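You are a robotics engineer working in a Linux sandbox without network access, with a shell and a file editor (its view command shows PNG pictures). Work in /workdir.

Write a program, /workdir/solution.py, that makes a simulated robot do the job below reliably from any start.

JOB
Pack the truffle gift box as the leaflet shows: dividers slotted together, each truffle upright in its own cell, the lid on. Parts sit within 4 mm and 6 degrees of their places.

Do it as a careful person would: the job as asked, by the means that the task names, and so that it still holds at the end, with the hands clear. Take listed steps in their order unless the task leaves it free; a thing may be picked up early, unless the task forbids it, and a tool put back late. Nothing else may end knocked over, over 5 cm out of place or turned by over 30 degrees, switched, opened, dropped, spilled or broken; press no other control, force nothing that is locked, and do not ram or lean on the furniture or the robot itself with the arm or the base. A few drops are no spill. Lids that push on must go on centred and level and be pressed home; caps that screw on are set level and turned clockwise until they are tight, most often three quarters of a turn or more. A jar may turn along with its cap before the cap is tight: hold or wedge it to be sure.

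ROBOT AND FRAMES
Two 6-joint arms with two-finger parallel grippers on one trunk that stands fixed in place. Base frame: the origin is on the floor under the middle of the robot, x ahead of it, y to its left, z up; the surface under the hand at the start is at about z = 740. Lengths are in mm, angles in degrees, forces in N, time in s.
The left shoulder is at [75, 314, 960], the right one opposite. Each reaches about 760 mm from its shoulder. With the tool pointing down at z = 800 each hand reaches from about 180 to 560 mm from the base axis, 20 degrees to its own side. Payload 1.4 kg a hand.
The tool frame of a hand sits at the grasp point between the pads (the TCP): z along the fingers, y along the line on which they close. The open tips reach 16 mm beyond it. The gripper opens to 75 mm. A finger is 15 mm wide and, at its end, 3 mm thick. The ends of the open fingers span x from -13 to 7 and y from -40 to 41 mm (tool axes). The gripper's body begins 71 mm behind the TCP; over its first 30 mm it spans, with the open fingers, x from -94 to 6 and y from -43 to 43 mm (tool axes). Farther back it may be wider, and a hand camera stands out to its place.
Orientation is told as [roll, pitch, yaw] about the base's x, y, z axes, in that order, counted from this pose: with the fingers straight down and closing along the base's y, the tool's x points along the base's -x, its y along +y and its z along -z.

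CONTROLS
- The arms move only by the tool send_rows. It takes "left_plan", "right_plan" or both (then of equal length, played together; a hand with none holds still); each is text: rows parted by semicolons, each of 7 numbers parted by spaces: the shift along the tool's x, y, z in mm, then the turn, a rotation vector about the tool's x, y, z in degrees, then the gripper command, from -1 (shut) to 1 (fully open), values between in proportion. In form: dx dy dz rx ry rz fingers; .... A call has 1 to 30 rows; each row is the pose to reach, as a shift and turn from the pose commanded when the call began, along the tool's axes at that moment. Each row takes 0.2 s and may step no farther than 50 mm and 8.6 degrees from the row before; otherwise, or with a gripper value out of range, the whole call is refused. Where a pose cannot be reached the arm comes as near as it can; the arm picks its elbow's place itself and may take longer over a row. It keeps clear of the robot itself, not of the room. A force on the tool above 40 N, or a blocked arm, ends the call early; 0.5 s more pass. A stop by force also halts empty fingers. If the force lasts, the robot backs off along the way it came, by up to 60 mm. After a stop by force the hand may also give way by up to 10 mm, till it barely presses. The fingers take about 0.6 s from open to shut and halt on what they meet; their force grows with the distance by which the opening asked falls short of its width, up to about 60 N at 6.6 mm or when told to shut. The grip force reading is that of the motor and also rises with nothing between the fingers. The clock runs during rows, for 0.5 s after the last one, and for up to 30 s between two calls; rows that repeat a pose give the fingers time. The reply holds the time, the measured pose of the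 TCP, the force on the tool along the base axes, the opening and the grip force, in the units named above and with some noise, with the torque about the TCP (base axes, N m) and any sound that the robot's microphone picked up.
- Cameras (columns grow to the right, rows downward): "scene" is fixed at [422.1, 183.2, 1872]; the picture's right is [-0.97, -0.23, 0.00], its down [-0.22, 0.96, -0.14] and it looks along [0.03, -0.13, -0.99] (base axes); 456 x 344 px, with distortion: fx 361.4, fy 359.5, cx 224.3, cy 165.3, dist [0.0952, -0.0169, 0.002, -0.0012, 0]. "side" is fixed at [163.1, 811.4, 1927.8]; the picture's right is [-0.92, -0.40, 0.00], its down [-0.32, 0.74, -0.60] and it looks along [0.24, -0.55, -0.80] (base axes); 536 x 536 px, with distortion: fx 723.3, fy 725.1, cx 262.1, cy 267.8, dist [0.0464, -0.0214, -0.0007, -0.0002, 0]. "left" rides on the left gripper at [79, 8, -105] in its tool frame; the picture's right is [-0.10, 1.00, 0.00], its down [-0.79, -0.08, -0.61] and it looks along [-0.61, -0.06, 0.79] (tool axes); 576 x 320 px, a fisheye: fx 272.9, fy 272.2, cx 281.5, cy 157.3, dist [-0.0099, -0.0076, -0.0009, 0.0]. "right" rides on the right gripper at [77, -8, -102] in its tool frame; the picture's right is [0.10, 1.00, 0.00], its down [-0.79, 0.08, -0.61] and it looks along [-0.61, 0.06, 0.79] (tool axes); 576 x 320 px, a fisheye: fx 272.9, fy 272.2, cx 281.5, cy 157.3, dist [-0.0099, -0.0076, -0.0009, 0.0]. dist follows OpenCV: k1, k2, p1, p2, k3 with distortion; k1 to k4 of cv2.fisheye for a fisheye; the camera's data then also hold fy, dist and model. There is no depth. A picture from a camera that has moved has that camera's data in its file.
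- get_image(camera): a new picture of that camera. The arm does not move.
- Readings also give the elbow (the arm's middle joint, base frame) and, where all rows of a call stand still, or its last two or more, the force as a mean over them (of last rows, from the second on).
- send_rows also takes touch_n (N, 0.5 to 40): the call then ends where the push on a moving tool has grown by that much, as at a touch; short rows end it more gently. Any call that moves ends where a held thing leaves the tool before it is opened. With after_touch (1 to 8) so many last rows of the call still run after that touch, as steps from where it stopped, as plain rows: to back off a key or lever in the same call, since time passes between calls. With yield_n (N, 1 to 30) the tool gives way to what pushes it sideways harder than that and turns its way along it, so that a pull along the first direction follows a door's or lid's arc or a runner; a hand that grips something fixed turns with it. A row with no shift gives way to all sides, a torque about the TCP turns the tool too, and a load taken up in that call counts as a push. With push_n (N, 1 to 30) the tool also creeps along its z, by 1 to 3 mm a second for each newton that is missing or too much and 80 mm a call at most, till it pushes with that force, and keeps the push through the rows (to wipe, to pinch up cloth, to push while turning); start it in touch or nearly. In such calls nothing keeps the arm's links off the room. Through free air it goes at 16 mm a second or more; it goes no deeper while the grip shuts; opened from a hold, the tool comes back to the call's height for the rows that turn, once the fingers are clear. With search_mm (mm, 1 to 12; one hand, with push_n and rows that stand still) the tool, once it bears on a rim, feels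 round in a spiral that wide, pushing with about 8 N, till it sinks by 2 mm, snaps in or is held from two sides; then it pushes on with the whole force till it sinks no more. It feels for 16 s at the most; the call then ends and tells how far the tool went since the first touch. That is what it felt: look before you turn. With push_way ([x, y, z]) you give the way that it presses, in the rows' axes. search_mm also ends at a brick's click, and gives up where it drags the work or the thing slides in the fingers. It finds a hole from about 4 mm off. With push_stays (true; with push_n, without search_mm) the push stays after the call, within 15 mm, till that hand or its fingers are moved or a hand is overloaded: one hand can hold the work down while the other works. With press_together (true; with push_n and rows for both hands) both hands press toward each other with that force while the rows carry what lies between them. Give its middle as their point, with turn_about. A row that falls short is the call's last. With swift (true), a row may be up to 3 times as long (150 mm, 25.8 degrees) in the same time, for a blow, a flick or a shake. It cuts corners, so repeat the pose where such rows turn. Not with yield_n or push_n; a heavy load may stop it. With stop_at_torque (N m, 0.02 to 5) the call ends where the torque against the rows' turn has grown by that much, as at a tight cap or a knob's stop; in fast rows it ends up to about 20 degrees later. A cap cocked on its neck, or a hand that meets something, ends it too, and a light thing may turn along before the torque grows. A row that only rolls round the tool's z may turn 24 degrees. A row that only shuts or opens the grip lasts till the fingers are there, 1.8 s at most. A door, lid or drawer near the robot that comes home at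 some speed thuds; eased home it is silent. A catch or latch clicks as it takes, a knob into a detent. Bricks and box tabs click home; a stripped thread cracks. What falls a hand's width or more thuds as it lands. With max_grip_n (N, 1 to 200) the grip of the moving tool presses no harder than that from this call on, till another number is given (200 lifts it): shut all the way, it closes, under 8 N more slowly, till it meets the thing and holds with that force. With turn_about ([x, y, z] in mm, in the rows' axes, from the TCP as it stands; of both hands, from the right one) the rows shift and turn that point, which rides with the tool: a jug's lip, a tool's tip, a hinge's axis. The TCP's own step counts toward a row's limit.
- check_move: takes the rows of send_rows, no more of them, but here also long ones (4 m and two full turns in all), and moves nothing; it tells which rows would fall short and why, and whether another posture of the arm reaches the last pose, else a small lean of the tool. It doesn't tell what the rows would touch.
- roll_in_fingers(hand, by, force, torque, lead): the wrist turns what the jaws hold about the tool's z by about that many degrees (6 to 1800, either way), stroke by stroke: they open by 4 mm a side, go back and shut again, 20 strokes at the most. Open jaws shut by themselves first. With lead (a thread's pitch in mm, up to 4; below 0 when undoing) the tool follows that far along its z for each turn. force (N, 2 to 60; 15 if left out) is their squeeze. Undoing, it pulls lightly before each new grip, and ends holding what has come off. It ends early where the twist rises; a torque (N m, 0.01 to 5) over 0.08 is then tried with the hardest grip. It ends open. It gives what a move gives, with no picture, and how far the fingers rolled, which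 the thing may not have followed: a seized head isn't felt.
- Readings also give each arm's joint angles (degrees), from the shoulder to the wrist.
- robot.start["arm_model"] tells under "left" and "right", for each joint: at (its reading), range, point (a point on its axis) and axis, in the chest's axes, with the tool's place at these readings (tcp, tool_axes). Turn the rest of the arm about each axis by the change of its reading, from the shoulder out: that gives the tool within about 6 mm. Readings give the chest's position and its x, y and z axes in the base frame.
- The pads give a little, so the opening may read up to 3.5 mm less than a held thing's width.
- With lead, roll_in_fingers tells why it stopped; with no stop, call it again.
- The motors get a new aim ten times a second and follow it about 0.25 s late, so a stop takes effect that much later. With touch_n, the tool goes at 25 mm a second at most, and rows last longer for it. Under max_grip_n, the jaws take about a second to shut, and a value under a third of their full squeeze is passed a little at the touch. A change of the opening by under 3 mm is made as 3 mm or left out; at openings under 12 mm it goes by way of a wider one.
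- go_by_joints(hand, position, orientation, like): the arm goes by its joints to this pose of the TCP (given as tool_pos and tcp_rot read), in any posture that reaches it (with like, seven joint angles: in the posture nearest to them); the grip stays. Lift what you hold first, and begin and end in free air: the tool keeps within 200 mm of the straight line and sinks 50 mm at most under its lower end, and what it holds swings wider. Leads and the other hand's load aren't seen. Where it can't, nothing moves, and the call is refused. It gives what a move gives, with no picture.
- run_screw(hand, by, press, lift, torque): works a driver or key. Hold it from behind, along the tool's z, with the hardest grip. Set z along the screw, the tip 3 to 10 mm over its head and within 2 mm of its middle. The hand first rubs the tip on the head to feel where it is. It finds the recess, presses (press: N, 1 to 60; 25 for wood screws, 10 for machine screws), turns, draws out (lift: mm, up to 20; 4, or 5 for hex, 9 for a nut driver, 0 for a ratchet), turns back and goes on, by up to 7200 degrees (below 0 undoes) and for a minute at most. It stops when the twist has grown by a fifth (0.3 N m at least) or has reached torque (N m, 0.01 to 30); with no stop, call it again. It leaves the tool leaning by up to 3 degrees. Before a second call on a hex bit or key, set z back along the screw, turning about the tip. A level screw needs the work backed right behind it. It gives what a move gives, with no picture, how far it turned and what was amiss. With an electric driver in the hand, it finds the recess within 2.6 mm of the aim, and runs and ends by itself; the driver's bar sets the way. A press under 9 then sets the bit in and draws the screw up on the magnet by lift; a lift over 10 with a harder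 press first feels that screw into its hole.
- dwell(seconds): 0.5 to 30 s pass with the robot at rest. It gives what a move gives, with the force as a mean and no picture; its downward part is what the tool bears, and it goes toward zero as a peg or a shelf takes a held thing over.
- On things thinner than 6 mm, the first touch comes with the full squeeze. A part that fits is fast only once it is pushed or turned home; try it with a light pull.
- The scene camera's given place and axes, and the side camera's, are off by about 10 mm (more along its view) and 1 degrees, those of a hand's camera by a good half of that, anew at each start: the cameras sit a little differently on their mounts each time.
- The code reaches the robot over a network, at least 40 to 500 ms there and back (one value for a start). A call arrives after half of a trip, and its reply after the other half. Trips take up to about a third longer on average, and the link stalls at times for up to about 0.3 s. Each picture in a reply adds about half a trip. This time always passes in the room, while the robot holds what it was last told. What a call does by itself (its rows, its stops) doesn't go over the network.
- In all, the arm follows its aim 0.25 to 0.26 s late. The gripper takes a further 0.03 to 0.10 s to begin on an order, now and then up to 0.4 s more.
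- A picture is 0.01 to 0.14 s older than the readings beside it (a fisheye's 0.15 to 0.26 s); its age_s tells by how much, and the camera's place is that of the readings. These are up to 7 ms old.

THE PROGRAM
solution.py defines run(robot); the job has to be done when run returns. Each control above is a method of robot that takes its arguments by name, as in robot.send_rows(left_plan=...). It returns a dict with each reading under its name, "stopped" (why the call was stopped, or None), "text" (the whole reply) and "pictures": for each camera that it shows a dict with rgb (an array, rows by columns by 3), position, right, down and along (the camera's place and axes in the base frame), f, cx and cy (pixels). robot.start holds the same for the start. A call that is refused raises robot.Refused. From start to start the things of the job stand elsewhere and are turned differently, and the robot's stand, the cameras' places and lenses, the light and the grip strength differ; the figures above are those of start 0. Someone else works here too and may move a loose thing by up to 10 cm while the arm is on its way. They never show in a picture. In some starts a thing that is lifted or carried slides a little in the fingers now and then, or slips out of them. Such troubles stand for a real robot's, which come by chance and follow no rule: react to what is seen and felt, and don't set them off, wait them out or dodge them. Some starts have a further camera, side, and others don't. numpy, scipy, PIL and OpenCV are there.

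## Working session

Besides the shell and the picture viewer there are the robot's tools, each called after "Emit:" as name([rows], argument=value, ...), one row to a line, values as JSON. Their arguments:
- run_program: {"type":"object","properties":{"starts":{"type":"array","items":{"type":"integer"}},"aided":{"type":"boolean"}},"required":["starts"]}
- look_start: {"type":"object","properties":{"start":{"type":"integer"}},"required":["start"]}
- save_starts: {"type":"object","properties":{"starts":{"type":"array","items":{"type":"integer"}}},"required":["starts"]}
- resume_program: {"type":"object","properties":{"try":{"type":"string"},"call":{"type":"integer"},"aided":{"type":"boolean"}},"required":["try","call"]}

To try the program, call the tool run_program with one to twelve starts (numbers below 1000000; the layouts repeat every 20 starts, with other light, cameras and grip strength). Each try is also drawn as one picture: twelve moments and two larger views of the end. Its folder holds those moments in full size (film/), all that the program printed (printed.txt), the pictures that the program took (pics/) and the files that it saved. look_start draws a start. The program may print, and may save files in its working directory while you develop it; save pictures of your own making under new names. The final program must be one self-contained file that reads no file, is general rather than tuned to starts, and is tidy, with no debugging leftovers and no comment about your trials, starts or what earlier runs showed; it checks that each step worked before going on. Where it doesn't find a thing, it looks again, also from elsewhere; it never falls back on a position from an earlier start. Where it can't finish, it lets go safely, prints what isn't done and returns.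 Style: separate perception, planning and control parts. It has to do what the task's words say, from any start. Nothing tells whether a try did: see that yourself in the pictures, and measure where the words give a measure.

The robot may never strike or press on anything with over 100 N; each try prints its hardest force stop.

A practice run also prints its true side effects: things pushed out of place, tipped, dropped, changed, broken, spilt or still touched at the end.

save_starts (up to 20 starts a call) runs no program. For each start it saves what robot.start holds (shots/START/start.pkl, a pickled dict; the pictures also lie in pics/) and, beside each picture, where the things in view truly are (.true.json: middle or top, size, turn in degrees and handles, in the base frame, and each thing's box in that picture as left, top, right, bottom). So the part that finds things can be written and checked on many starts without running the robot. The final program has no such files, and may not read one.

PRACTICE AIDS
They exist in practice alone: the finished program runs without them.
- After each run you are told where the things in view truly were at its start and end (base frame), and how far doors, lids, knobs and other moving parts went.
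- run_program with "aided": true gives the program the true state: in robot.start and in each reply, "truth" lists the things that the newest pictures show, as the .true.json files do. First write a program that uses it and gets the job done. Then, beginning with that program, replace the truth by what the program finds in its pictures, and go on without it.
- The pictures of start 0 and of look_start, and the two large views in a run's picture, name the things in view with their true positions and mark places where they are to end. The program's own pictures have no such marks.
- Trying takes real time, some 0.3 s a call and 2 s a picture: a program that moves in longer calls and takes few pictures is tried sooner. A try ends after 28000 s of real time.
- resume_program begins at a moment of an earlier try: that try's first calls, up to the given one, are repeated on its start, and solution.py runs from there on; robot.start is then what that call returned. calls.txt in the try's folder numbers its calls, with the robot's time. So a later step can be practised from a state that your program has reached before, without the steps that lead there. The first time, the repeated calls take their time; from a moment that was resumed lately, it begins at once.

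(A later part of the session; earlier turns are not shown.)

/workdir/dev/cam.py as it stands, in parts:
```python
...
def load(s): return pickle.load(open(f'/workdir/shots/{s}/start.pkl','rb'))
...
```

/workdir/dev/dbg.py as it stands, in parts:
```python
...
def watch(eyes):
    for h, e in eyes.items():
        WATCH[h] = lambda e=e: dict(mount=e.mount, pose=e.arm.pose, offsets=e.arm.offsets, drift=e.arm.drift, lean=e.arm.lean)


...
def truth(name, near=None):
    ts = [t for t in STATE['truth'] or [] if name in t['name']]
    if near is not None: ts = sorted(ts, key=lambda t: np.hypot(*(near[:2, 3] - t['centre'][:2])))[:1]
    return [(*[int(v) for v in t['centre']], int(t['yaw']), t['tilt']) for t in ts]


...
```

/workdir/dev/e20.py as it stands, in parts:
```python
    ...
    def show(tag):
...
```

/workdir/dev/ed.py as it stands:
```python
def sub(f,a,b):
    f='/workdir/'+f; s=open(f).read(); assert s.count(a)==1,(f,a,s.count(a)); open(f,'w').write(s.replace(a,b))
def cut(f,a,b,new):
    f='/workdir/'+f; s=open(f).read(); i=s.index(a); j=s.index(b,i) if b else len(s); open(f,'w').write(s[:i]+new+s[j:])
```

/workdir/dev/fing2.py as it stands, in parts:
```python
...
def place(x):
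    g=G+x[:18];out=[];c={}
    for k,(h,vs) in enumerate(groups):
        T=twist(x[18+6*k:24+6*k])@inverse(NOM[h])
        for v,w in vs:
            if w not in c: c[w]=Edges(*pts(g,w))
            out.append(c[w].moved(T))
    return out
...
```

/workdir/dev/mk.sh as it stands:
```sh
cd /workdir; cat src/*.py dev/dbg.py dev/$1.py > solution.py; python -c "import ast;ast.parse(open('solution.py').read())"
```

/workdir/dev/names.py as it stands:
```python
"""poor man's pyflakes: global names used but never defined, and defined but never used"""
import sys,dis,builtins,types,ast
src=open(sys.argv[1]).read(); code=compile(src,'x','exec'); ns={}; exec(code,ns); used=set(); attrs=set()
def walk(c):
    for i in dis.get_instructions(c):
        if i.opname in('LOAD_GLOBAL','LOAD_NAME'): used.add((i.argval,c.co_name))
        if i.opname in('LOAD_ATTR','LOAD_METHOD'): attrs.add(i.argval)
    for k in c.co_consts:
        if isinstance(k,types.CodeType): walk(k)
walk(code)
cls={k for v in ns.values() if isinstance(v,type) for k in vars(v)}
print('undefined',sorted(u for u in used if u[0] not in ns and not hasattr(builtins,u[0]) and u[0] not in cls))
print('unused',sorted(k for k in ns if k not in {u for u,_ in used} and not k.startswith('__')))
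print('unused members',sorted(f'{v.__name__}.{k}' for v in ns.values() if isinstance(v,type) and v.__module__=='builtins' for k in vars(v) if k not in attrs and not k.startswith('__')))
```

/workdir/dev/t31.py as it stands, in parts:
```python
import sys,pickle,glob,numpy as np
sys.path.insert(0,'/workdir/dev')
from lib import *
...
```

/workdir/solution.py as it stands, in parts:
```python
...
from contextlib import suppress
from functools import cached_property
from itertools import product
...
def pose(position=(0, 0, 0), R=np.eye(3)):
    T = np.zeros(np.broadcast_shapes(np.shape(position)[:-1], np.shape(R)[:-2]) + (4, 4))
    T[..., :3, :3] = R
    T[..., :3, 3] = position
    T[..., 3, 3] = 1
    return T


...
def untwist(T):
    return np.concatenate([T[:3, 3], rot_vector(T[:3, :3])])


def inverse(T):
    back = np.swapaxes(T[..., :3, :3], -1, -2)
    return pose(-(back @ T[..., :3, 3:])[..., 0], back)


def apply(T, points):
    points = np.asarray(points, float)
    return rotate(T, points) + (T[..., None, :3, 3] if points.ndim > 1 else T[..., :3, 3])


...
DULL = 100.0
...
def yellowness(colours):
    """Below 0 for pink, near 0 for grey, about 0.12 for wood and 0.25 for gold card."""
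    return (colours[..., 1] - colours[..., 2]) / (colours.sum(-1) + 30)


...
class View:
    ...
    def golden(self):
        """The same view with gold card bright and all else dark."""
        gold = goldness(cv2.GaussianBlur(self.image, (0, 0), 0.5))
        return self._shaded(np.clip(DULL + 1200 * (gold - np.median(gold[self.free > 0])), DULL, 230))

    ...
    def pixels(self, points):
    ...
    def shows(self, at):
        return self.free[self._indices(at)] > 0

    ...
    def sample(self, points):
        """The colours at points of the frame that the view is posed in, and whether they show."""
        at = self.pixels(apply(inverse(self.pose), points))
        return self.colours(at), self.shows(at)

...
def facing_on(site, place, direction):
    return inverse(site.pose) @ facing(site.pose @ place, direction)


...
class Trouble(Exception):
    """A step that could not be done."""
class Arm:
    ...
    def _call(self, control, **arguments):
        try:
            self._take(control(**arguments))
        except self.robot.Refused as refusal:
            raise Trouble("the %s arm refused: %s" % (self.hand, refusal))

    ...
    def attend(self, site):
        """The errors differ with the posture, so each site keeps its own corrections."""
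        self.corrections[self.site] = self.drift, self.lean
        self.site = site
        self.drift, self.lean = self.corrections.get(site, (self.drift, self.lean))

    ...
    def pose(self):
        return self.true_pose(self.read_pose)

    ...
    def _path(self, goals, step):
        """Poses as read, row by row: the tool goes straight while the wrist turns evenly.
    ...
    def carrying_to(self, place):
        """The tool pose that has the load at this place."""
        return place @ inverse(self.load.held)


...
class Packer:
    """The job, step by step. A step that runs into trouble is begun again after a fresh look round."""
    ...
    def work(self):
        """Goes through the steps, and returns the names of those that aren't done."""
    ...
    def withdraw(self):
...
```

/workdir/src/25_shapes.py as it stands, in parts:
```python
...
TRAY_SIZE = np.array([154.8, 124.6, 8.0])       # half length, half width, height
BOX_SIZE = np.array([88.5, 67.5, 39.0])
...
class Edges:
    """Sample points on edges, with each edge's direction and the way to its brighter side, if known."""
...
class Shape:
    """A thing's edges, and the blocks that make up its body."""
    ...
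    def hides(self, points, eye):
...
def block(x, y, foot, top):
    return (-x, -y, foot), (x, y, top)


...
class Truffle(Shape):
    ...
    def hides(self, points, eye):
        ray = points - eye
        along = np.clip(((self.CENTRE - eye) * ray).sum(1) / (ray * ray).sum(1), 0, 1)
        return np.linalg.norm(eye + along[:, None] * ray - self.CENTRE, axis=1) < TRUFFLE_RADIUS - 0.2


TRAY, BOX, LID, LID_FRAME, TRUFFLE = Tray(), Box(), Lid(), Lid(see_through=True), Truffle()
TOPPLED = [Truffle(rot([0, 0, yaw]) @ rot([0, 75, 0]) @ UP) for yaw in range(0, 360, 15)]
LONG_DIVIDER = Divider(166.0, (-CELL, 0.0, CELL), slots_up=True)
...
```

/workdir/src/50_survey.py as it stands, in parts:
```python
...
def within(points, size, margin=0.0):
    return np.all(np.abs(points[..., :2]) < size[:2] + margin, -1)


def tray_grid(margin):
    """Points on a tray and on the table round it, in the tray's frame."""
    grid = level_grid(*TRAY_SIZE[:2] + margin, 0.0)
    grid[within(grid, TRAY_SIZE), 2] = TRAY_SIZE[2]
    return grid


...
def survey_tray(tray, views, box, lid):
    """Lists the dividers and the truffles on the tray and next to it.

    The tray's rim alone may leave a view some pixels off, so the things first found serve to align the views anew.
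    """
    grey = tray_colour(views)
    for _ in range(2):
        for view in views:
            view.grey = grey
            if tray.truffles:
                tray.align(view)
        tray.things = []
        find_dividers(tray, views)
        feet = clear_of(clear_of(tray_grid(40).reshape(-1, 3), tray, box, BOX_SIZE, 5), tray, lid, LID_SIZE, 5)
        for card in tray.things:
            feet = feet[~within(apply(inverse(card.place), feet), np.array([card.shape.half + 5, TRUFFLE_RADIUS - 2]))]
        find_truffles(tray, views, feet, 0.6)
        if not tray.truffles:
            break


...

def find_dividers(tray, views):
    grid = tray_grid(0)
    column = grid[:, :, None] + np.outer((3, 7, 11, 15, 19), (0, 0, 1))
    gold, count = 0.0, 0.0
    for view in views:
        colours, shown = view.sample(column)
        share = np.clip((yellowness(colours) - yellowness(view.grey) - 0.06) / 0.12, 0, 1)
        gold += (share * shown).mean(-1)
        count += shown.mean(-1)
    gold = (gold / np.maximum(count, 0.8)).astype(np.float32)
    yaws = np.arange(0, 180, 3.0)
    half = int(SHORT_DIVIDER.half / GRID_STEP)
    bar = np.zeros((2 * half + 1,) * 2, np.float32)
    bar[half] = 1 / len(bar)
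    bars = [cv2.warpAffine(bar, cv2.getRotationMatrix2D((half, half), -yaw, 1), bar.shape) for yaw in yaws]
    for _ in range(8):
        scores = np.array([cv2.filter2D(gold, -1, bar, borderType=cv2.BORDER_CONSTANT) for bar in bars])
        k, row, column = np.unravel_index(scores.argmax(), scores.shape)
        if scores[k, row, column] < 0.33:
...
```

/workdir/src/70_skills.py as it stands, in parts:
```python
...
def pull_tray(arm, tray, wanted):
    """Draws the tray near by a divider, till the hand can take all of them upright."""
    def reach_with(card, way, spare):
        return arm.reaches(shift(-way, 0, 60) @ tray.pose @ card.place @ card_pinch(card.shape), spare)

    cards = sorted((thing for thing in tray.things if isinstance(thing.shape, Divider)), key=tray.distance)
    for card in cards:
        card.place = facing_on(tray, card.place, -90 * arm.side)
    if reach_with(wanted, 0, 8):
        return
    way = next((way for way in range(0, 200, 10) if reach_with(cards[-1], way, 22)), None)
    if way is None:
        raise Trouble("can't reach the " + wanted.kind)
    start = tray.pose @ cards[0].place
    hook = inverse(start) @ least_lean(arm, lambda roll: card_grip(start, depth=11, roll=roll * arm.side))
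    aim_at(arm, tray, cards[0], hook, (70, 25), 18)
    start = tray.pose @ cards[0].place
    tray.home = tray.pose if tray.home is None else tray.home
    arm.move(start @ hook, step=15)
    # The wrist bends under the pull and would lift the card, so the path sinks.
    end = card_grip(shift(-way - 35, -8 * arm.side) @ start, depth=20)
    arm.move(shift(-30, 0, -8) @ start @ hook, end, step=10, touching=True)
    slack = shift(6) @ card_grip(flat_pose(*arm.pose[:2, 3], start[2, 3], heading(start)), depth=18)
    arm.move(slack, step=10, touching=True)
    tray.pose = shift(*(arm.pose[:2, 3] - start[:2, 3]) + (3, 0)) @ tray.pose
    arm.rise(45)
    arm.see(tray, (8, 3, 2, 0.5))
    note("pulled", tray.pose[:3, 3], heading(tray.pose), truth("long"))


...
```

```bash
cd /workdir && cat src/30_view.py src/35_fit.py src/40_find.py; sed -n 195,225p runs/054_start5015/calls.txt | cut -c1-200
```

```text
# ======================================================================
# Perception
# ======================================================================

DULL = 100.0


def warmth(colours):
    """Near 0 for grey things, about 0.2 for wood, more for gold card."""
    return (colours[..., 0] - colours[..., 2]) / (colours.sum(-1) + 30)


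def yellowness(colours):
    """Below 0 for pink, near 0 for grey, about 0.12 for wood and 0.25 for gold card."""
    return (colours[..., 1] - colours[..., 2]) / (colours.sum(-1) + 30)


def goldness(colours):
    """About 0.1 more for gold card than for wood or grey, even where it glares."""
    return colours @ (-1, 2, -1) / (colours.sum(-1) + 80)


class View:
    """One picture with its lens; points are given in the camera's frame."""

    BINS = 24

    def __init__(self, picture):
        self.rgb = np.asarray(picture["rgb"])
        self.height, self.width = self.rgb.shape[:2]
        self.focal = np.array([picture["f"], picture.get("fy", picture["f"])])
        self.centre = np.array([picture["cx"], picture["cy"]])
        self.dist = np.concatenate([np.asarray(picture.get("dist", []), float), np.zeros(5)])
        self.fisheye = picture.get("model") == "fisheye"
        axes = np.array([picture["right"], picture["down"], picture["along"]]).T
        self.pose = pose(picture["position"], Rotation.from_matrix(axes).as_matrix())
        self.image = cv2.GaussianBlur(self.rgb.astype(np.float32), (0, 0), 0.6)
        self.free = np.zeros(self.rgb.shape[:2], np.uint8)
        self.free[3:-3, 3:-3] = 1
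        if self.fisheye:
            rows, columns = np.mgrid[:self.height, :self.width]
            self.free[np.hypot(columns - self.centre[0], rows - self.centre[1]) > 1.02 * self.focal[0]] = 0
        self.burnt = cv2.erode(self.rgb.min(2), np.ones((5, 5), np.uint8)) > 235
        self.grey = np.full(3, 125.0)
        self._responses = {}

    def _shaded(self, levels):
        view = copy.copy(self)
        view.image, view._responses = np.repeat(levels[..., None], 3, 2).astype(np.float32), {}
        return view

    @cached_property
    def tinted(self):
        """The same view with grey things bright, and wood and glare dark, whatever the light."""
        glare = np.maximum(self.image[..., 0] - 205, 0)
        return self._shaded(np.clip(170 - 450 * warmth(self.image) - 1.5 * glare, 20, 230))

    @cached_property
    def golden(self):
        """The same view with gold card bright and all else dark."""
        gold = goldness(cv2.GaussianBlur(self.image, (0, 0), 0.5))
        return self._shaded(np.clip(DULL + 1200 * (gold - np.median(gold[self.free > 0])), DULL, 230))

    def suited_to(self, shape):
        return self.tinted if shape is TRAY else self.golden if isinstance(shape, Divider) else self

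    def _distort(self, x, y):
        k = self.dist
        r2 = x * x + y * y
        if self.fisheye:
            gain = 1 + r2 * (k[0] + r2 * (k[1] + r2 * (k[2] + r2 * k[3])))
            return x * gain, y * gain
        r2 = np.minimum(r2, 1.5)
        gain = 1 + r2 * (k[0] + r2 * (k[1] + r2 * k[4]))
        return (x * gain + 2 * k[2] * x * y + k[3] * (r2 + 2 * x * x),
                y * gain + k[2] * (r2 + 2 * y * y) + 2 * k[3] * x * y)

    def pixels(self, points):
        x, y, z = points[..., 0], points[..., 1], points[..., 2]
        if self.fisheye:
            r = np.maximum(np.hypot(x, y), 1e-6)
            scale = np.minimum(np.arctan2(r, z), 1.6) / r
        else:
            scale = 1 / np.maximum(z, 1.0)
        return np.stack(self._distort(x * scale, y * scale), -1) * self.focal + self.centre

    def outline(self, points, tangents):
        """The pixels of edge points and the edges' normals in the picture."""
        at = self.pixels(points)
        along = unit(self.pixels(points + 0.5 * tangents) - at)
        return at, np.stack([-along[..., 1], along[..., 0]], -1)

    def _indices(self, at):
        return (np.clip(np.rint(at[..., 1]).astype(int), 0, self.height - 1),
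                np.clip(np.rint(at[..., 0]).astype(int), 0, self.width - 1))

    def shows(self, at):
        return self.free[self._indices(at)] > 0

    def telling(self, at):
        """How much it counts if no edge is found at each place: less where the picture is burnt out."""
        return self.shows(at) * (1 - 0.6 * self.burnt[self._indices(at)])

    def hide(self, corners, margin):
        """Leaves the convex hull of these points out of all later searches."""
        hull = cv2.convexHull(np.rint(self.pixels(corners)).astype(np.int32))
        cv2.fillConvexPoly(self.free, hull, 0)
        cv2.polylines(self.free, [hull], True, 0, 2 * margin + 1)
        self._responses = {}

    def colours(self, at):
        count = at.size // 2
        rows = np.resize(at.astype(np.float32), (count // 256 + 1, 256, 2))
        found = cv2.remap(self.image, rows, None, cv2.INTER_LINEAR, borderMode=cv2.BORDER_REPLICATE)
        return found.reshape(-1, 3)[:count].reshape(at.shape[:-1] + (3,))

    def sample(self, points):
        """The colours at points of the frame that the view is posed in, and whether they show."""
        at = self.pixels(apply(inverse(self.pose), points))
        return self.colours(at), self.shows(at)

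    def edge_response(self, at, normals, signed, blur):
        """How clearly an edge with this normal passes within some pixels of each place, 0 to 1."""
        if blur not in self._responses:
            self._responses[blur] = self._response_maps(blur)
        maps, rows, columns = self._responses[blur], *self._indices(at)
        if blur > 3:
            rows, columns = rows // 2, columns // 2
        bins = np.rint(np.arctan2(normals[..., 1], normals[..., 0]) * self.BINS / (2 * np.pi)).astype(int)
        reverse = maps[(bins + self.BINS // 2) % self.BINS, rows, columns]
        return np.maximum(maps[bins % self.BINS, rows, columns], np.where(signed, 0.3, 1.0) * reverse) / 255

    def _response_maps(self, blur):
        """One map of bytes for each direction."""
        if 0 not in self._responses:
            smooth = cv2.GaussianBlur(self.image, (0, 0), 0.7)
            level = cv2.GaussianBlur(smooth.mean(2), (0, 0), 2)[..., None] + 25
            gx = cv2.Sobel(smooth, -1, 1, 0, scale=1 / 8) / level
            gy = cv2.Sobel(smooth, -1, 0, 1, scale=1 / 8) / level
            xx, xy, yy = (gx * gx).sum(2), (gx * gy).sum(2), (gy * gy).sum(2)
            strength = (xx + yy) / (xx + yy + 0.045 ** 2) * self.free
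            direction = 0.5 * np.arctan2(2 * xy, xx - yy)
            direction += np.pi * (gx.sum(2) * np.cos(direction) + gy.sum(2) * np.sin(direction) < 0)
            angles = np.arange(self.BINS, dtype=np.float32) * np.float32(2 * np.pi / self.BINS)
            self._responses[0] = np.array([np.uint8(255 * strength * np.exp(16 * (np.cos(direction - angle) - 1)) + 0.5)
                                           for angle in angles])
        maps = self._responses[0]
        if blur > 3:
            quarters = [maps[:, i:i + self.height - 1:2, j:j + self.width - 1:2] for i in (0, 1) for j in (0, 1)]
            maps, blur = np.pad(np.maximum.reduce(quarters), ((0, 0), (0, 1), (0, 1))), blur // 2
        disc = cv2.getStructuringElement(cv2.MORPH_ELLIPSE, (2 * (blur // 2) + 1,) * 2)
        return np.array([cv2.GaussianBlur(cv2.dilate(m, disc), (0, 0), 0.6 * blur) for m in maps])

    def edges_near(self, at, normals, signed, reach, count=4):
        """The offsets along the normals and the strengths of the clearest edges within reach."""
        steps = np.arange(-reach - 1.5, reach + 1.6, 0.5)
        line = at[:, None] + steps[:, None] * normals[:, None]
        along = np.stack([normals[:, 1], -normals[:, 0]], -1)[:, None]
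        profile = sum(self.colours(line + d * along) for d in (-1.5, -0.5, 0.5, 1.5)) / 4
        rise = profile[:, 4:] + profile[:, 3:-1] - profile[:, 1:-3] - profile[:, :-4]
        slope = np.linalg.norm(rise, axis=2) / (3 * (profile.mean((1, 2))[:, None] + 25))
        before, here, after = slope[:, :-2], slope[:, 1:-1], slope[:, 2:]
        peak = (here > before) & (here >= after) & self.shows(line[:, 3:-3])
        peak &= ~signed[:, None] | (rise[:, 1:-1] @ (0.45, 0.45, 0.1) > 0)
        offsets = steps[3:-3] + 0.25 * (after - before) / np.maximum(2 * here - before - after, 1e-9)
        strength = np.where(peak, here, 0.0)
        best = np.argsort(-strength, 1)[:, :count]
        strength = np.take_along_axis(strength, best, 1)
        return np.where(strength > 0, np.take_along_axis(offsets, best, 1), 0.0), strength


class Fit:
    """Fits parameters so that modelled edges fall on the edges in pictures.

    A sight is (view, edges, placer): placer(x) gives the edges' pose in the
    view's camera frame. spread holds the prior standard deviations of x round zero;
    slack is how many pixels the model itself may be off.
    """

    def __init__(self, sights, spread, x=None, slack=1.0):
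        self.sights = [sight for sight in sights if len(sight[1])]
        self.spread, self.slack = np.asarray(spread, float), slack
        self.x = np.zeros(len(self.spread)) if x is None else x
        self.shown = self.matched = [np.zeros(0, bool) for _ in self.sights]

    def _outlines(self, x, stride=1):
        outlines = []
        for view, edges, placer in self.sights:
            T = placer(x)
            outlines.append(view.outline(apply(T, edges.points[::stride]), rotate(T, edges.tangents[::stride])))
        return outlines

    def _jacobian(self, at, normals):
        nudged = self.x + 0.01 * np.eye(len(self.x))
        pixels = np.concatenate([view.pixels(apply(placer(nudged), edges.points))
                                 for view, edges, placer in self.sights], 1)
        return ((pixels - at) * normals).sum(2).T / 0.01

    def _scores(self, xs, blur, stride):
        if len(xs) > 1500:
            return np.concatenate([self._scores(half, blur, stride) for half in np.array_split(xs, 2)])
        responses = [view.edge_response(at, normals, edges.signed[::stride], blur)
                     for (view, edges, _), (at, normals) in zip(self.sights, self._outlines(xs, stride))]
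        return np.concatenate(responses, -1).mean(-1) - 0.002 * ((xs / self.spread) ** 2).sum(-1)

    def search(self, draws=2000, blurs=(12, 8, 4, 2), finalists=6):
        """Finds the parameters from afar: random draws that narrow in, then a fit of the best."""
        if not self.sights:
            return self
        random = np.random.default_rng(0)
        stride = max(1, sum(len(edges) for _, edges, _ in self.sights) // 130)
        xs = random.normal(size=(draws, len(self.x))) * self.spread * 1.2
        xs[0] = self.x
        at, normals = (np.vstack(part) for part in zip(*self._outlines(self.x)))
        jacobian = self._jacobian(at, normals)
        stiffness = jacobian.T @ jacobian / len(at)
        for blur in blurs:
            best = self._distinct(xs, self._scores(xs, blur, stride), stiffness, blur / 3, 40)
            steps = np.linalg.inv(stiffness * 9 / blur ** 2 + np.diag(6 / self.spread ** 2))
            xs = np.repeat(best, 30, 0)
            xs = np.vstack([best, xs + random.normal(size=xs.shape) @ np.linalg.cholesky(steps).T])
        results = []
        for x in [self.x, *self._distinct(xs, self._scores(xs, blurs[-1], stride), stiffness, 2.5, finalists)]:
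            self.x = x
            self.refine((5, 3, 2))
            results.append((self.weights.sum() - 0.5 * ((self.x / self.spread) ** 2).sum(), self.x))
        self.x = max(results, key=lambda result: result[0])[1]
        return self.refine((2, 2))

    @staticmethod
    def _distinct(xs, scores, stiffness, gap, count):
        """The best of xs that lie at least gap pixels from each other."""
        xs, chosen = xs[np.argsort(-scores)], []
        while len(xs) and len(chosen) < count:
            chosen.append(xs[0])
            away = xs - xs[0]
            xs = xs[((away @ stiffness) * away).sum(1) > gap ** 2]
        return np.array(chosen)

    def refine(self, reaches=(6, 4, 2.5, 2)):
        for reach in reaches if self.sights else ():
            self._step(max(reach, 2 * self.slack))
        return self

    def _step(self, reach):
        outlines = self._outlines(self.x)
        self.shown = [view.telling(at) for (view, _, _), (at, _) in zip(self.sights, outlines)]
        found = [view.edges_near(at, normals, edges.signed, reach)
                 for (view, edges, _), (at, normals) in zip(self.sights, outlines)]
        at, normals = (np.vstack(part) for part in zip(*outlines))
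        offsets, strengths = (np.vstack(part) for part in zip(*found))
        clear = strengths ** 2 / (strengths ** 2 + 0.04 ** 2) * (np.concatenate(self.shown)[:, None] > 0)
        jacobian = self._jacobian(at, normals)
        prior = np.diag(self.spread ** -2.0)
        step = np.zeros(len(self.x))
        rows = np.arange(len(at))
        for width in np.geomspace(0.6 * reach, max(0.25 * reach, 0.8 * self.slack), 5):
            misses = offsets - (jacobian @ step)[:, None]
            weights = clear / (1 + (misses / width) ** 2) ** 2
            chosen = weights.argmax(1)
            weight = weights[rows, chosen] / max(width, 1.0) ** 2
            information = jacobian.T @ (jacobian * weight[:, None]) + prior
            step = np.linalg.solve(information, jacobian.T @ (weight * offsets[rows, chosen]) - prior @ self.x)
        self.x = self.x + step
        self.weights = weights[rows, chosen]
        good = (np.abs(offsets[rows, chosen] - jacobian @ step) < self.slack) & (clear[rows, chosen] > 0.2)
        self.matched = np.split(good, np.cumsum([len(s) for s in self.shown])[:-1])

    @property
    def support(self):
        """The share of the visible model edges that the pictures confirm."""
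        return sum(m.sum() for m in self.matched) / max(10, sum(s.sum() for s in self.shown))

    @property
    def quality(self):
        """How clear and close the matched edges are, over all modelled ones, 0 to 1."""
        return self.weights.mean() if self.sights else 0.0


def sweep(view, shape, z, xs, ys, yaws, count):
    """The level poses on a grid where the shape's outline agrees best with the picture."""
    back = inverse(view.pose)
    edges = visible_edges([(shape, np.eye(4))], np.array([0.3, 0.2, view.pose[2, 3] - z]))
    edges = edges[::max(1, len(edges) // 70)]
    places = np.stack(np.meshgrid(xs, ys, [z]), -1).reshape(-1, 3)
    scores = []
    for yaw in yaws:
        T = back @ pose(places, rot([0, 0, yaw]))
        at, normals = view.outline(apply(T, edges.points), rotate(T, edges.tangents))
        scores.append(view.edge_response(at, normals, edges.signed, 4).mean(-1))
    scores, found = np.array(scores), []
    for _ in range(count):
        i, k = np.unravel_index(scores.argmax(), scores.shape)
        found.append(flat_pose(*places[k], yaws[i]))
        near = np.linalg.norm(places - places[k], axis=1) < 25
        scores[np.ix_(np.abs(wrap(yaws - yaws[i], 180)) < 20, near)] = -1
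    return found


def find_from_afar(view, shape, z):
    """Likely poses of a large thing in a fixed camera's picture, as (quality, pose), the best first."""
    view = view.suited_to(shape)
    back, found = inverse(view.pose), []
    for guess in sweep(view, shape, z, np.arange(280, 760, 12.0), np.arange(-540, 541, 12.0), np.arange(-90, 90, 7.5), 16):
        edges = visible_edges([(shape, np.eye(4))], apply(inverse(guess), view.pose[:3, 3]))
        fit = Fit([(view, edges, lambda x: back @ guess @ planar(x) @ pose(x[..., 3:] * (0, 0, 1)))], (8, 8, 5, 10))
        fit.refine((4, 3, 2, 1.5))
        found.append((fit.quality, guess @ planar(fit.x)))
    return sorted(found, key=lambda item: -item[0])


def apart(a, b):
    return np.linalg.norm(a[:2, 3] - b[:2, 3])


def overview(view):
    """The poses of the box, the lid and the left and right tray; None for what doesn't show."""
    def best(candidates, least, allowed):
        return next((T for quality, T in candidates if quality > least and allowed(T)), None)

    trays = find_from_afar(view, TRAY, TABLE_Z)
    lid = best(find_from_afar(view, LID, TABLE_Z + TRAY_SIZE[2]), 0.55, lambda T: True)
    found = {"left": best(trays, 0.55, lambda T: T[1, 3] > 100),
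             "right": best(trays, 0.55, lambda T: T[1, 3] < -100), "lid": lid}
    found["box"] = best(find_from_afar(view, BOX, TABLE_Z), 0.22,
                        lambda T: all(other is None or apart(T, other) > 130 for other in found.values()))
    return found
195 286.5 s send_rows
196 287.6 s send_rows
197 288.8 s send_rows
198 290.0 s send_rows
199 291.1 s send_rows
200 292.3 s send_rows
201 293.5 s send_rows
202 293.5 s get_image
203 295.7 s send_rows
204 297.1 s send_rows
205 301.1 s send_rows
206 301.1 s get_image
207 302.8 s send_rows
208 302.8 s get_image
209 304.5 s send_rows
210 304.5 s get_image
211 306.3 s send_rows
212 306.3 s get_image
213 307.8 s send_rows
214 308.7 s send_rows
215 309.7 s send_rows
216 310.7 s send_rows
217 313.2 s send_rows
218 314.4 s send_rows
219 315.8 s send_rows
220 319.5 s send_rows
221 321.0 s send_rows
222 324.0 s send_rows
223 324.1 s get_image
224 330.2 s send_rows
225 330.2 s get_image
```

```bash
cd /workdir && cat dev/dbg.py dev/ed.py dev/final.py dev/n.sh; ls dev; cat dev/sum.py
```

```text
import pickle, time
np.set_printoptions(precision=2, suppress=True, linewidth=200)
NOTES = open('notes.txt', 'w'); LOG = []; T0 = time.time(); STATE = {'n': 0, 'truth': None, 'pic': None}


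def note(tag, *args, fit=None):
    print('%4d %4.0f %s' % (STATE['n'], time.time() - T0, tag), *['%.2f' % a if isinstance(a, float) else a for a in args], flush=True, file=NOTES)
    if fit is not None and fit.sights:
        im = cv2.resize(fit.sights[0][0].rgb[..., ::-1], None, fx=2, fy=2, interpolation=cv2.INTER_CUBIC)
        for (view, _, _), (at, _), shown, good in zip(fit.sights, fit._outlines(fit.x), fit.shown, fit.matched):
            if view.rgb is not fit.sights[0][0].rgb: continue
            for u, g in zip(at[shown > 0], good[shown > 0]):
                x, y = np.rint(u * 2 + .5).astype(int); im[y:y + 2, x:x + 2] = (0, 255, 0) if g else (0, 0, 255)
        STATE['k'] = STATE.get('k', 0) + 1
        cv2.imwrite('fit_%03d_%03d_%s.jpg' % (STATE['n'], STATE['k'], tag), im[::-1, ::-1], [1, 93, cv2.IMWRITE_JPEG_SAMPLING_FACTOR, cv2.IMWRITE_JPEG_SAMPLING_FACTOR_444])


class Spy:
    def __init__(s, robot): s.robot = robot; s.start = robot.start; s.Refused = robot.Refused; s.last = robot.start

    def __getattr__(s, name):
        def call(**kw):
            STATE['n'] += 1
            r = getattr(s.robot, name)(**kw)
            if r.get('truth'): STATE['truth'] = r['truth']
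            if name == 'get_image':
                LOG.append(dict(n=STATE['n'], cam=kw['camera'], pic={k: v for k, v in r['pictures'][kw['camera']].items() if k != 'rgb'}, truth=r.get('truth'),
                                read={k: v for k, v in s.last.items() if k not in ('pictures', 'truth', 'text')},
                                state={k: copy.deepcopy(f()) for k, f in WATCH.items()}))
            else: s.last = r
            return r
        return call


WATCH = {}; MOVES = []
for _k, _s in enumerate(TOPPLED): globals()['TOPPLED_%d' % _k] = _s
del _s


def tell(site): return [(t.kind[:3],*(site.pose@t.place)[:3,3].round().astype(int).tolist())+(('az%d'%np.degrees(np.arctan2(*(site.pose[:3,:3]@t.shape.axis)[1::-1])),) if t.shape in TOPPLED else ()) for t in site.things if t.shape not in SEATED.values()]


_look = Eye.look
def look(self, site, spreads=(NEAR, FAR), covers=(), **kw):
    names = {id(v): k for k, v in globals().items() if isinstance(v, Shape)}; load = self.arm.load
    info = dict(shape=names[id(site.shape)], pose=site.pose, things=[(t.kind, names[id(t.shape)], t.place) for t in site.things],
                held=[(names[id(load.shape)], load.held)] if load else [], covers=[(names[id(s)], T) for s, T in covers], spreads=spreads)
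    view = _look(self, site, spreads, covers, **kw)
    info['result'] = view.pose if view else None; LOG[-1]['look'] = info
    return view
Eye.look = look


def watch(eyes):
    for h, e in eyes.items():
        WATCH[h] = lambda e=e: dict(mount=e.mount, pose=e.arm.pose, offsets=e.arm.offsets, drift=e.arm.drift, lean=e.arm.lean)


def checkpoint(job):
    save(job, '%02d' % len(job.steps)); note('step', job.steps[0][0])


def run(robot):
    try: main(Spy(robot))
    except Trouble as e: print('TROUBLE', e)
    finally: pickle.dump(LOG, open('log.pkl', 'wb'))


def save(job, name):
    """checkpoint for resume_program"""
    robot = job.robot
    class P(pickle.Pickler):
        def persistent_id(s, o):
            if o is robot: return 'robot'
            if isinstance(o, Shape): return next(k for k, v in globals().items() if v is o)
            if isinstance(o, (type, type(save))) and globals().get(o.__name__) is o: return o.__name__
            if isinstance(o, dict) and 'pictures' in o: return 'reply'
    steps, job.steps = job.steps, len(job.steps)
    P(open('cp_%s.pkl' % name, 'wb')).dump((STATE['n'], job)); job.steps = steps; note('checkpoint', name, 'call', STATE['n'])
    open('cp_%s.key' % name, 'w').write(repr(robot.last['left_tool_pos'] + robot.last['right_tool_pos']))


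def restore(robot, path=None):
    import glob
    if path is None:
        here = np.array(list(robot.start['left_tool_pos']) + list(robot.start['right_tool_pos']))
        keys = sorted(glob.glob('/workdir/runs/*/cp_*.key'), reverse=True)
        path = min(keys, key=lambda k: round(np.abs(np.array(eval(open(k).read())) - here).max(), 2))[:-3] + 'pkl'
    print('resumed', path)
    class U(pickle.Unpickler):
        def persistent_load(s, k): return robot if k == 'robot' else robot.start if k == 'reply' else globals()[k]
    STATE['n'], job = U(open(path, 'rb')).load(); watch({a.hand: a.eye for a in job.arms})
    age = int(path.split("/")[-2][:3]); job.steps = job.plan()[-job.steps - (age < 40) - (age < 46):]; job.__dict__.setdefault("reopenings", 0); job.troubled = False
    return job


def truth(name, near=None):
    ts = [t for t in STATE['truth'] or [] if name in t['name']]
    if near is not None: ts = sorted(ts, key=lambda t: np.hypot(*(near[:2, 3] - t['centre'][:2])))[:1]
    return [(*[int(v) for v in t['centre']], int(t['yaw']), t['tilt']) for t in ts]


def report(site):
    print('site', site.pose[:3, 3], round(heading(site.pose), 1), [(t.kind[:5], *np.round((site.pose @ t.place)[:2, 3]).astype(int).tolist()) for t in site.things])

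def sub(f,a,b):
    f='/workdir/'+f; s=open(f).read(); assert s.count(a)==1,(f,a,s.count(a)); open(f,'w').write(s.replace(a,b))
def cut(f,a,b,new):
    f='/workdir/'+f; s=open(f).read(); i=s.index(a); j=s.index(b,i) if b else len(s); open(f,'w').write(s[:i]+new+s[j:])
"""builds the final solution.py: src without the dev hooks"""
import ast,glob
s=''.join(open(f).read() for f in sorted(glob.glob('/workdir/src/*.py')))
drop=set()
for n in ast.walk(ast.parse(s)):
    if isinstance(n,ast.Expr) and isinstance(n.value,ast.Call) and getattr(n.value.func,'id','') in('note','checkpoint'):
        drop|=set(range(n.lineno,n.end_lineno+1))
s=''.join(l for k,l in enumerate(s.splitlines(True),1) if k not in drop)
ast.parse(s); assert 'truth' not in s and 'note(' not in s and 'open(' not in s
open('/workdir/solution.py','w').write(s); print(len(s),'bytes',s.count('\n'),'lines; longest',max(map(len,s.splitlines())))
# n.sh run from to : compact notes
awk -v a=$2 -v b=$3 '$1>=a && $1<=b' /workdir/runs/$1/notes.txt | grep -v -e " peak " -e " colour " -e checkpoint | sed -E 's/^ *([0-9]+) +[0-9]+ /\1 /; s/\[ +/[/g; s/ +\]/]/g; s/  +/ /g; s/ None$//; s/([0-9]\.[0-9])[0-9]([] ])/\1\2/g' | cut -c1-${4:-170}
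base.py
cam.py
cardlog.py
col1.py
crop.py
dbg.py
e1.py
e10.py
e11.py
e12.py
e13.py
e14.py
e2.py
e20.py
e21.py
e3.py
e4.py
e5.py
e6.py
e7.py
e8.py
e9.py
ed.py
endcheck.py
ends.py
final.py
fing.py
fing2.py
g1.py
g10.py
g2.py
g3.py
g4.py
g5.py
g6.py
g7.py
g8.py
g9.py
kin0.py
lib.py
mem.py
mk.sh
mont.py
n.sh
names.py
old3.py
plot.py
reg1.py
reg2.py
reg3.py
reg4.py
shapes0.py
sum.py
t1.py
t10.py
t11.py
t12.py
t13.py
t14.py
t15.py
t16.py
t17.py
t18.py
t19.py
t2.py
t20.py
t21.py
t22.py
t23.py
t24.py
t25.py
t26.py
t27.py
t28.py
t29.py
t3.py
t30.py
t31.py
t32.py
t33.py
t34.py
t35.py
t36.py
t37.py
t4.py
t5.py
t6.py
t7.py
t8.py
t9.py
truth.py
import sys,re,glob,numpy as np
for r in sorted(sum((glob.glob(f'/workdir/runs/{a}*') for a in sys.argv[1:]),[])):
    L=[l.split() for l in open(r+'/notes.txt')]
    def sup(name):
        v=[float(l[l.index(name)+1]) for l in L if l[2]=='locate' and name in l]
        return '%s %.2f/%.2f'%(name,min(v),np.median(v)) if v else ''
    pl=[np.array(re.search(r'\[(.*?)\]',' '.join(l)).group(1).split(),float) for l in L if l[2]=='placed']
    F=[np.linalg.norm(np.array(re.findall(r'\[(.*?)\]',' '.join(l))[2].split(),float)) for l in L if l[2]=='move']
    fit=[float(l[5 if l[4]=='divider' else 4]) for l in L if l[2]=='fit' and l[3]!='truffle']
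    print(r.split('/')[-1],'calls',L[-1][0],'sec',L[-1][1],sup('box'),sup('tray'),sup('lid'),'fitmin',sorted(fit)[:3],'levels',sum(l[2]=='level' for l in L),'lidlooks',sum(l[2]=='lid' for l in L),'Fmax %.0f'%max(F))
    if pl: print('   placed',' '.join('%.1f,%.1f'%tuple(p) for p in pl))
    for l in L:
        if l[2]=='TROUBLE': print('   ',' '.join(l))
```

```bash
cd /workdir && cp -r src old/src_054 && cat > /tmp/p.py <<'E'
import sys; sys.path.insert(0,'/workdir/dev')
from ed import *
cut('src/50_survey.py','def find_dividers(tray, views):','    yaws = np.arange(0, 180, 3.0)','''def gold_on_grey(view, points):
    """How much these points look like gold card, 0 to 1, and whether they show."""
    colours, shown = view.sample(points)
    return np.clip((yellowness(colours) - yellowness(view.grey) - 0.06) / 0.12, 0, 1), shown


def gold_on_wood(view, points, box):
    """The same on the table, without what is in or behind the box that has this pose."""
    at, back = view.pixels(apply(inverse(view.pose), points)), inverse(box)
    hidden = BOX_BULK.hides(apply(back, points).reshape(-1, 3), apply(back, view.pose[:3, 3]))
    return np.clip((view.golden.colours(at)[..., 0] - DULL) / 70, 0, 1), view.shows(at) & ~hidden.reshape(at.shape[:-1])


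def find_dividers(tray, views, margin, gold_at):
    """Adds to the tray's list the dividers that stand on it or within this margin."""
    grid = tray_grid(margin)
    column = grid[:, :, None] + np.outer((3, 7, 11, 15, 19), (0, 0, 1))
    gold, count = 0.0, 0.0
    for view in views:
        share, shown = gold_at(view, column)
        gold += (share * shown).mean(-1)
        count += shown.mean(-1)
    gold = (gold / np.maximum(count, 0.8)).astype(np.float32)
''')
sub('src/50_survey.py','''        find_dividers(tray, views)
''','''        find_dividers(tray, views, 0, gold_on_grey)
        if not tray.things:
            find_dividers(tray, views, 160, partial(gold_on_wood, box=inverse(tray.pose) @ box.pose))
''')
sub('src/25_shapes.py','TOPPLED = [','BOX_BULK = Shape(Edges(), [block(*BOX_SIZE[:2] + 4, 0, BOX_SIZE[2])])\nTOPPLED = [')
sub('src/70_skills.py','''        card.place = facing_on(tray, card.place, -90 * arm.side)
    if reach_with(wanted, 0, 8):
        return
''','''        card.place = facing_on(tray, card.place, -45 * arm.side)
    if reach_with(wanted, 0, 8) or not within(wanted.place[:3, 3], TRAY_SIZE):
        return
''')
E
python /tmp/p.py; cat src/05_head.py; cat > dev/e22.py <<'E'


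def main(robot):
    """practice: lets one card go in mid carry, then goes on with the dividers"""
    job = Packer(robot); watch({a.hand: a.eye for a in job.arms})
    rnd = np.random.default_rng(int(abs(robot.start['left_tool_pos'][0] * 1000 + robot.start['right_tool_pos'][1] * 77 + robot.start['pictures']['scene']['f'] * 1000)))
    case = dict(kind=rnd.choice(['long divider', 'short divider']), share=rnd.uniform(0.25, 0.62), skip=0)
    case['skip'] = 1 if case['kind'][0] == 'l' else 2
    print('case', case)
    plain, surv = carry_over, survey_tray

    def dropping(arm, box, place):
        if arm.load.kind == case['kind']:
            case['skip'] -= 1
            if case['skip'] == -1:
                arm.attend(box)
                path = arm._path([arm.carrying_to(box.pose @ place)], 35.0); k = max(2, int(round(case['share'] * len(path))))
                rows = [" ".join("%.3f" % v for v in (*untwist(inverse(arm.aim) @ T), -1 if i < k - 1 else -0.7)) for i, T in enumerate(path[:k + 1] + [path[k]] * 3)]
                arm._call(arm.robot.send_rows, **{arm.hand + "_plan": "; ".join(rows)}); arm.aim = arm.read_pose; arm.load = None
                arm.robot.get_image(camera='scene'); print('dropped at row', k, len(path), arm.pose[:3, 3], truth('divider'))
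                raise Trouble('practice drop')
        return plain(arm, box, place)

    def saving(tray, views, box, lid):
        if job.troubled:
            pickle.dump(dict(views=[{k: v for k, v in vars(w).items() if k not in ('tinted', 'golden', '_responses')} for w in views], tray=tray.pose, box=box.pose, lid=lid.pose, truth=STATE['truth']), open('views_%03d.pkl' % STATE['n'], 'wb'))
        surv(tray, views, box, lid)
    globals().update(carry_over=dropping, survey_tray=saving)
    job.TRIES = 3
    job.steps = job.steps[:7 if case['kind'][0] == 'l' else 10]
    print('undone', job.work()); job.withdraw()
E
sed -i 's/from functools import cached_property/from functools import cached_property, partial/' src/05_head.py; sh dev/mk.sh e22; python dev/names.py solution.py
```

```text
"""Packs the truffle gift box: five dividers, twelve truffles, the lid.

The fixed cameras tell roughly where the box, the lid and the trays are. All fine
work goes by the hand cameras: edge models of the parts are fitted to their
pictures, which also corrects the errors of the arms' own readings.

Parts: geometry, models, perception, planning, control (arm, skills, job).
"""
undefined [('_s', '<module>'), ('partial', 'survey_tray')]
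unused ['MOVES', 'TOPPLED_0', 'TOPPLED_1', 'TOPPLED_10', 'TOPPLED_11', 'TOPPLED_12', 'TOPPLED_13', 'TOPPLED_14', 'TOPPLED_15', 'TOPPLED_16', 'TOPPLED_17', 'TOPPLED_18', 'TOPPLED_19', 'TOPPLED_2', 'TOPPLED_20', 'TOPPLED_21', 'TOPPLED_22', 'TOPPLED_23', 'TOPPLED_3', 'TOPPLED_4', 'TOPPLED_5', 'TOPPLED_6', 'TOPPLED_7', 'TOPPLED_8', 'TOPPLED_9', 'report', 'restore', 'run']
unused members []
```

```bash
cd /workdir && sed -i 's/from functools import cached_property/from functools import cached_property, partial/' src/10_geom.py; head -14 src/10_geom.py; sh dev/mk.sh e22; python dev/names.py solution.py | head -1
```

```text
import copy
from contextlib import suppress
from functools import cached_property, partial
from itertools import product

import cv2
import numpy as np
from scipy.optimize import least_squares
from scipy.spatial.transform import Rotation


# ======================================================================
# Geometry: poses are 4 x 4 matrices, lengths mm, angles degrees
# ======================================================================
undefined [('_s', '<module>')]
```

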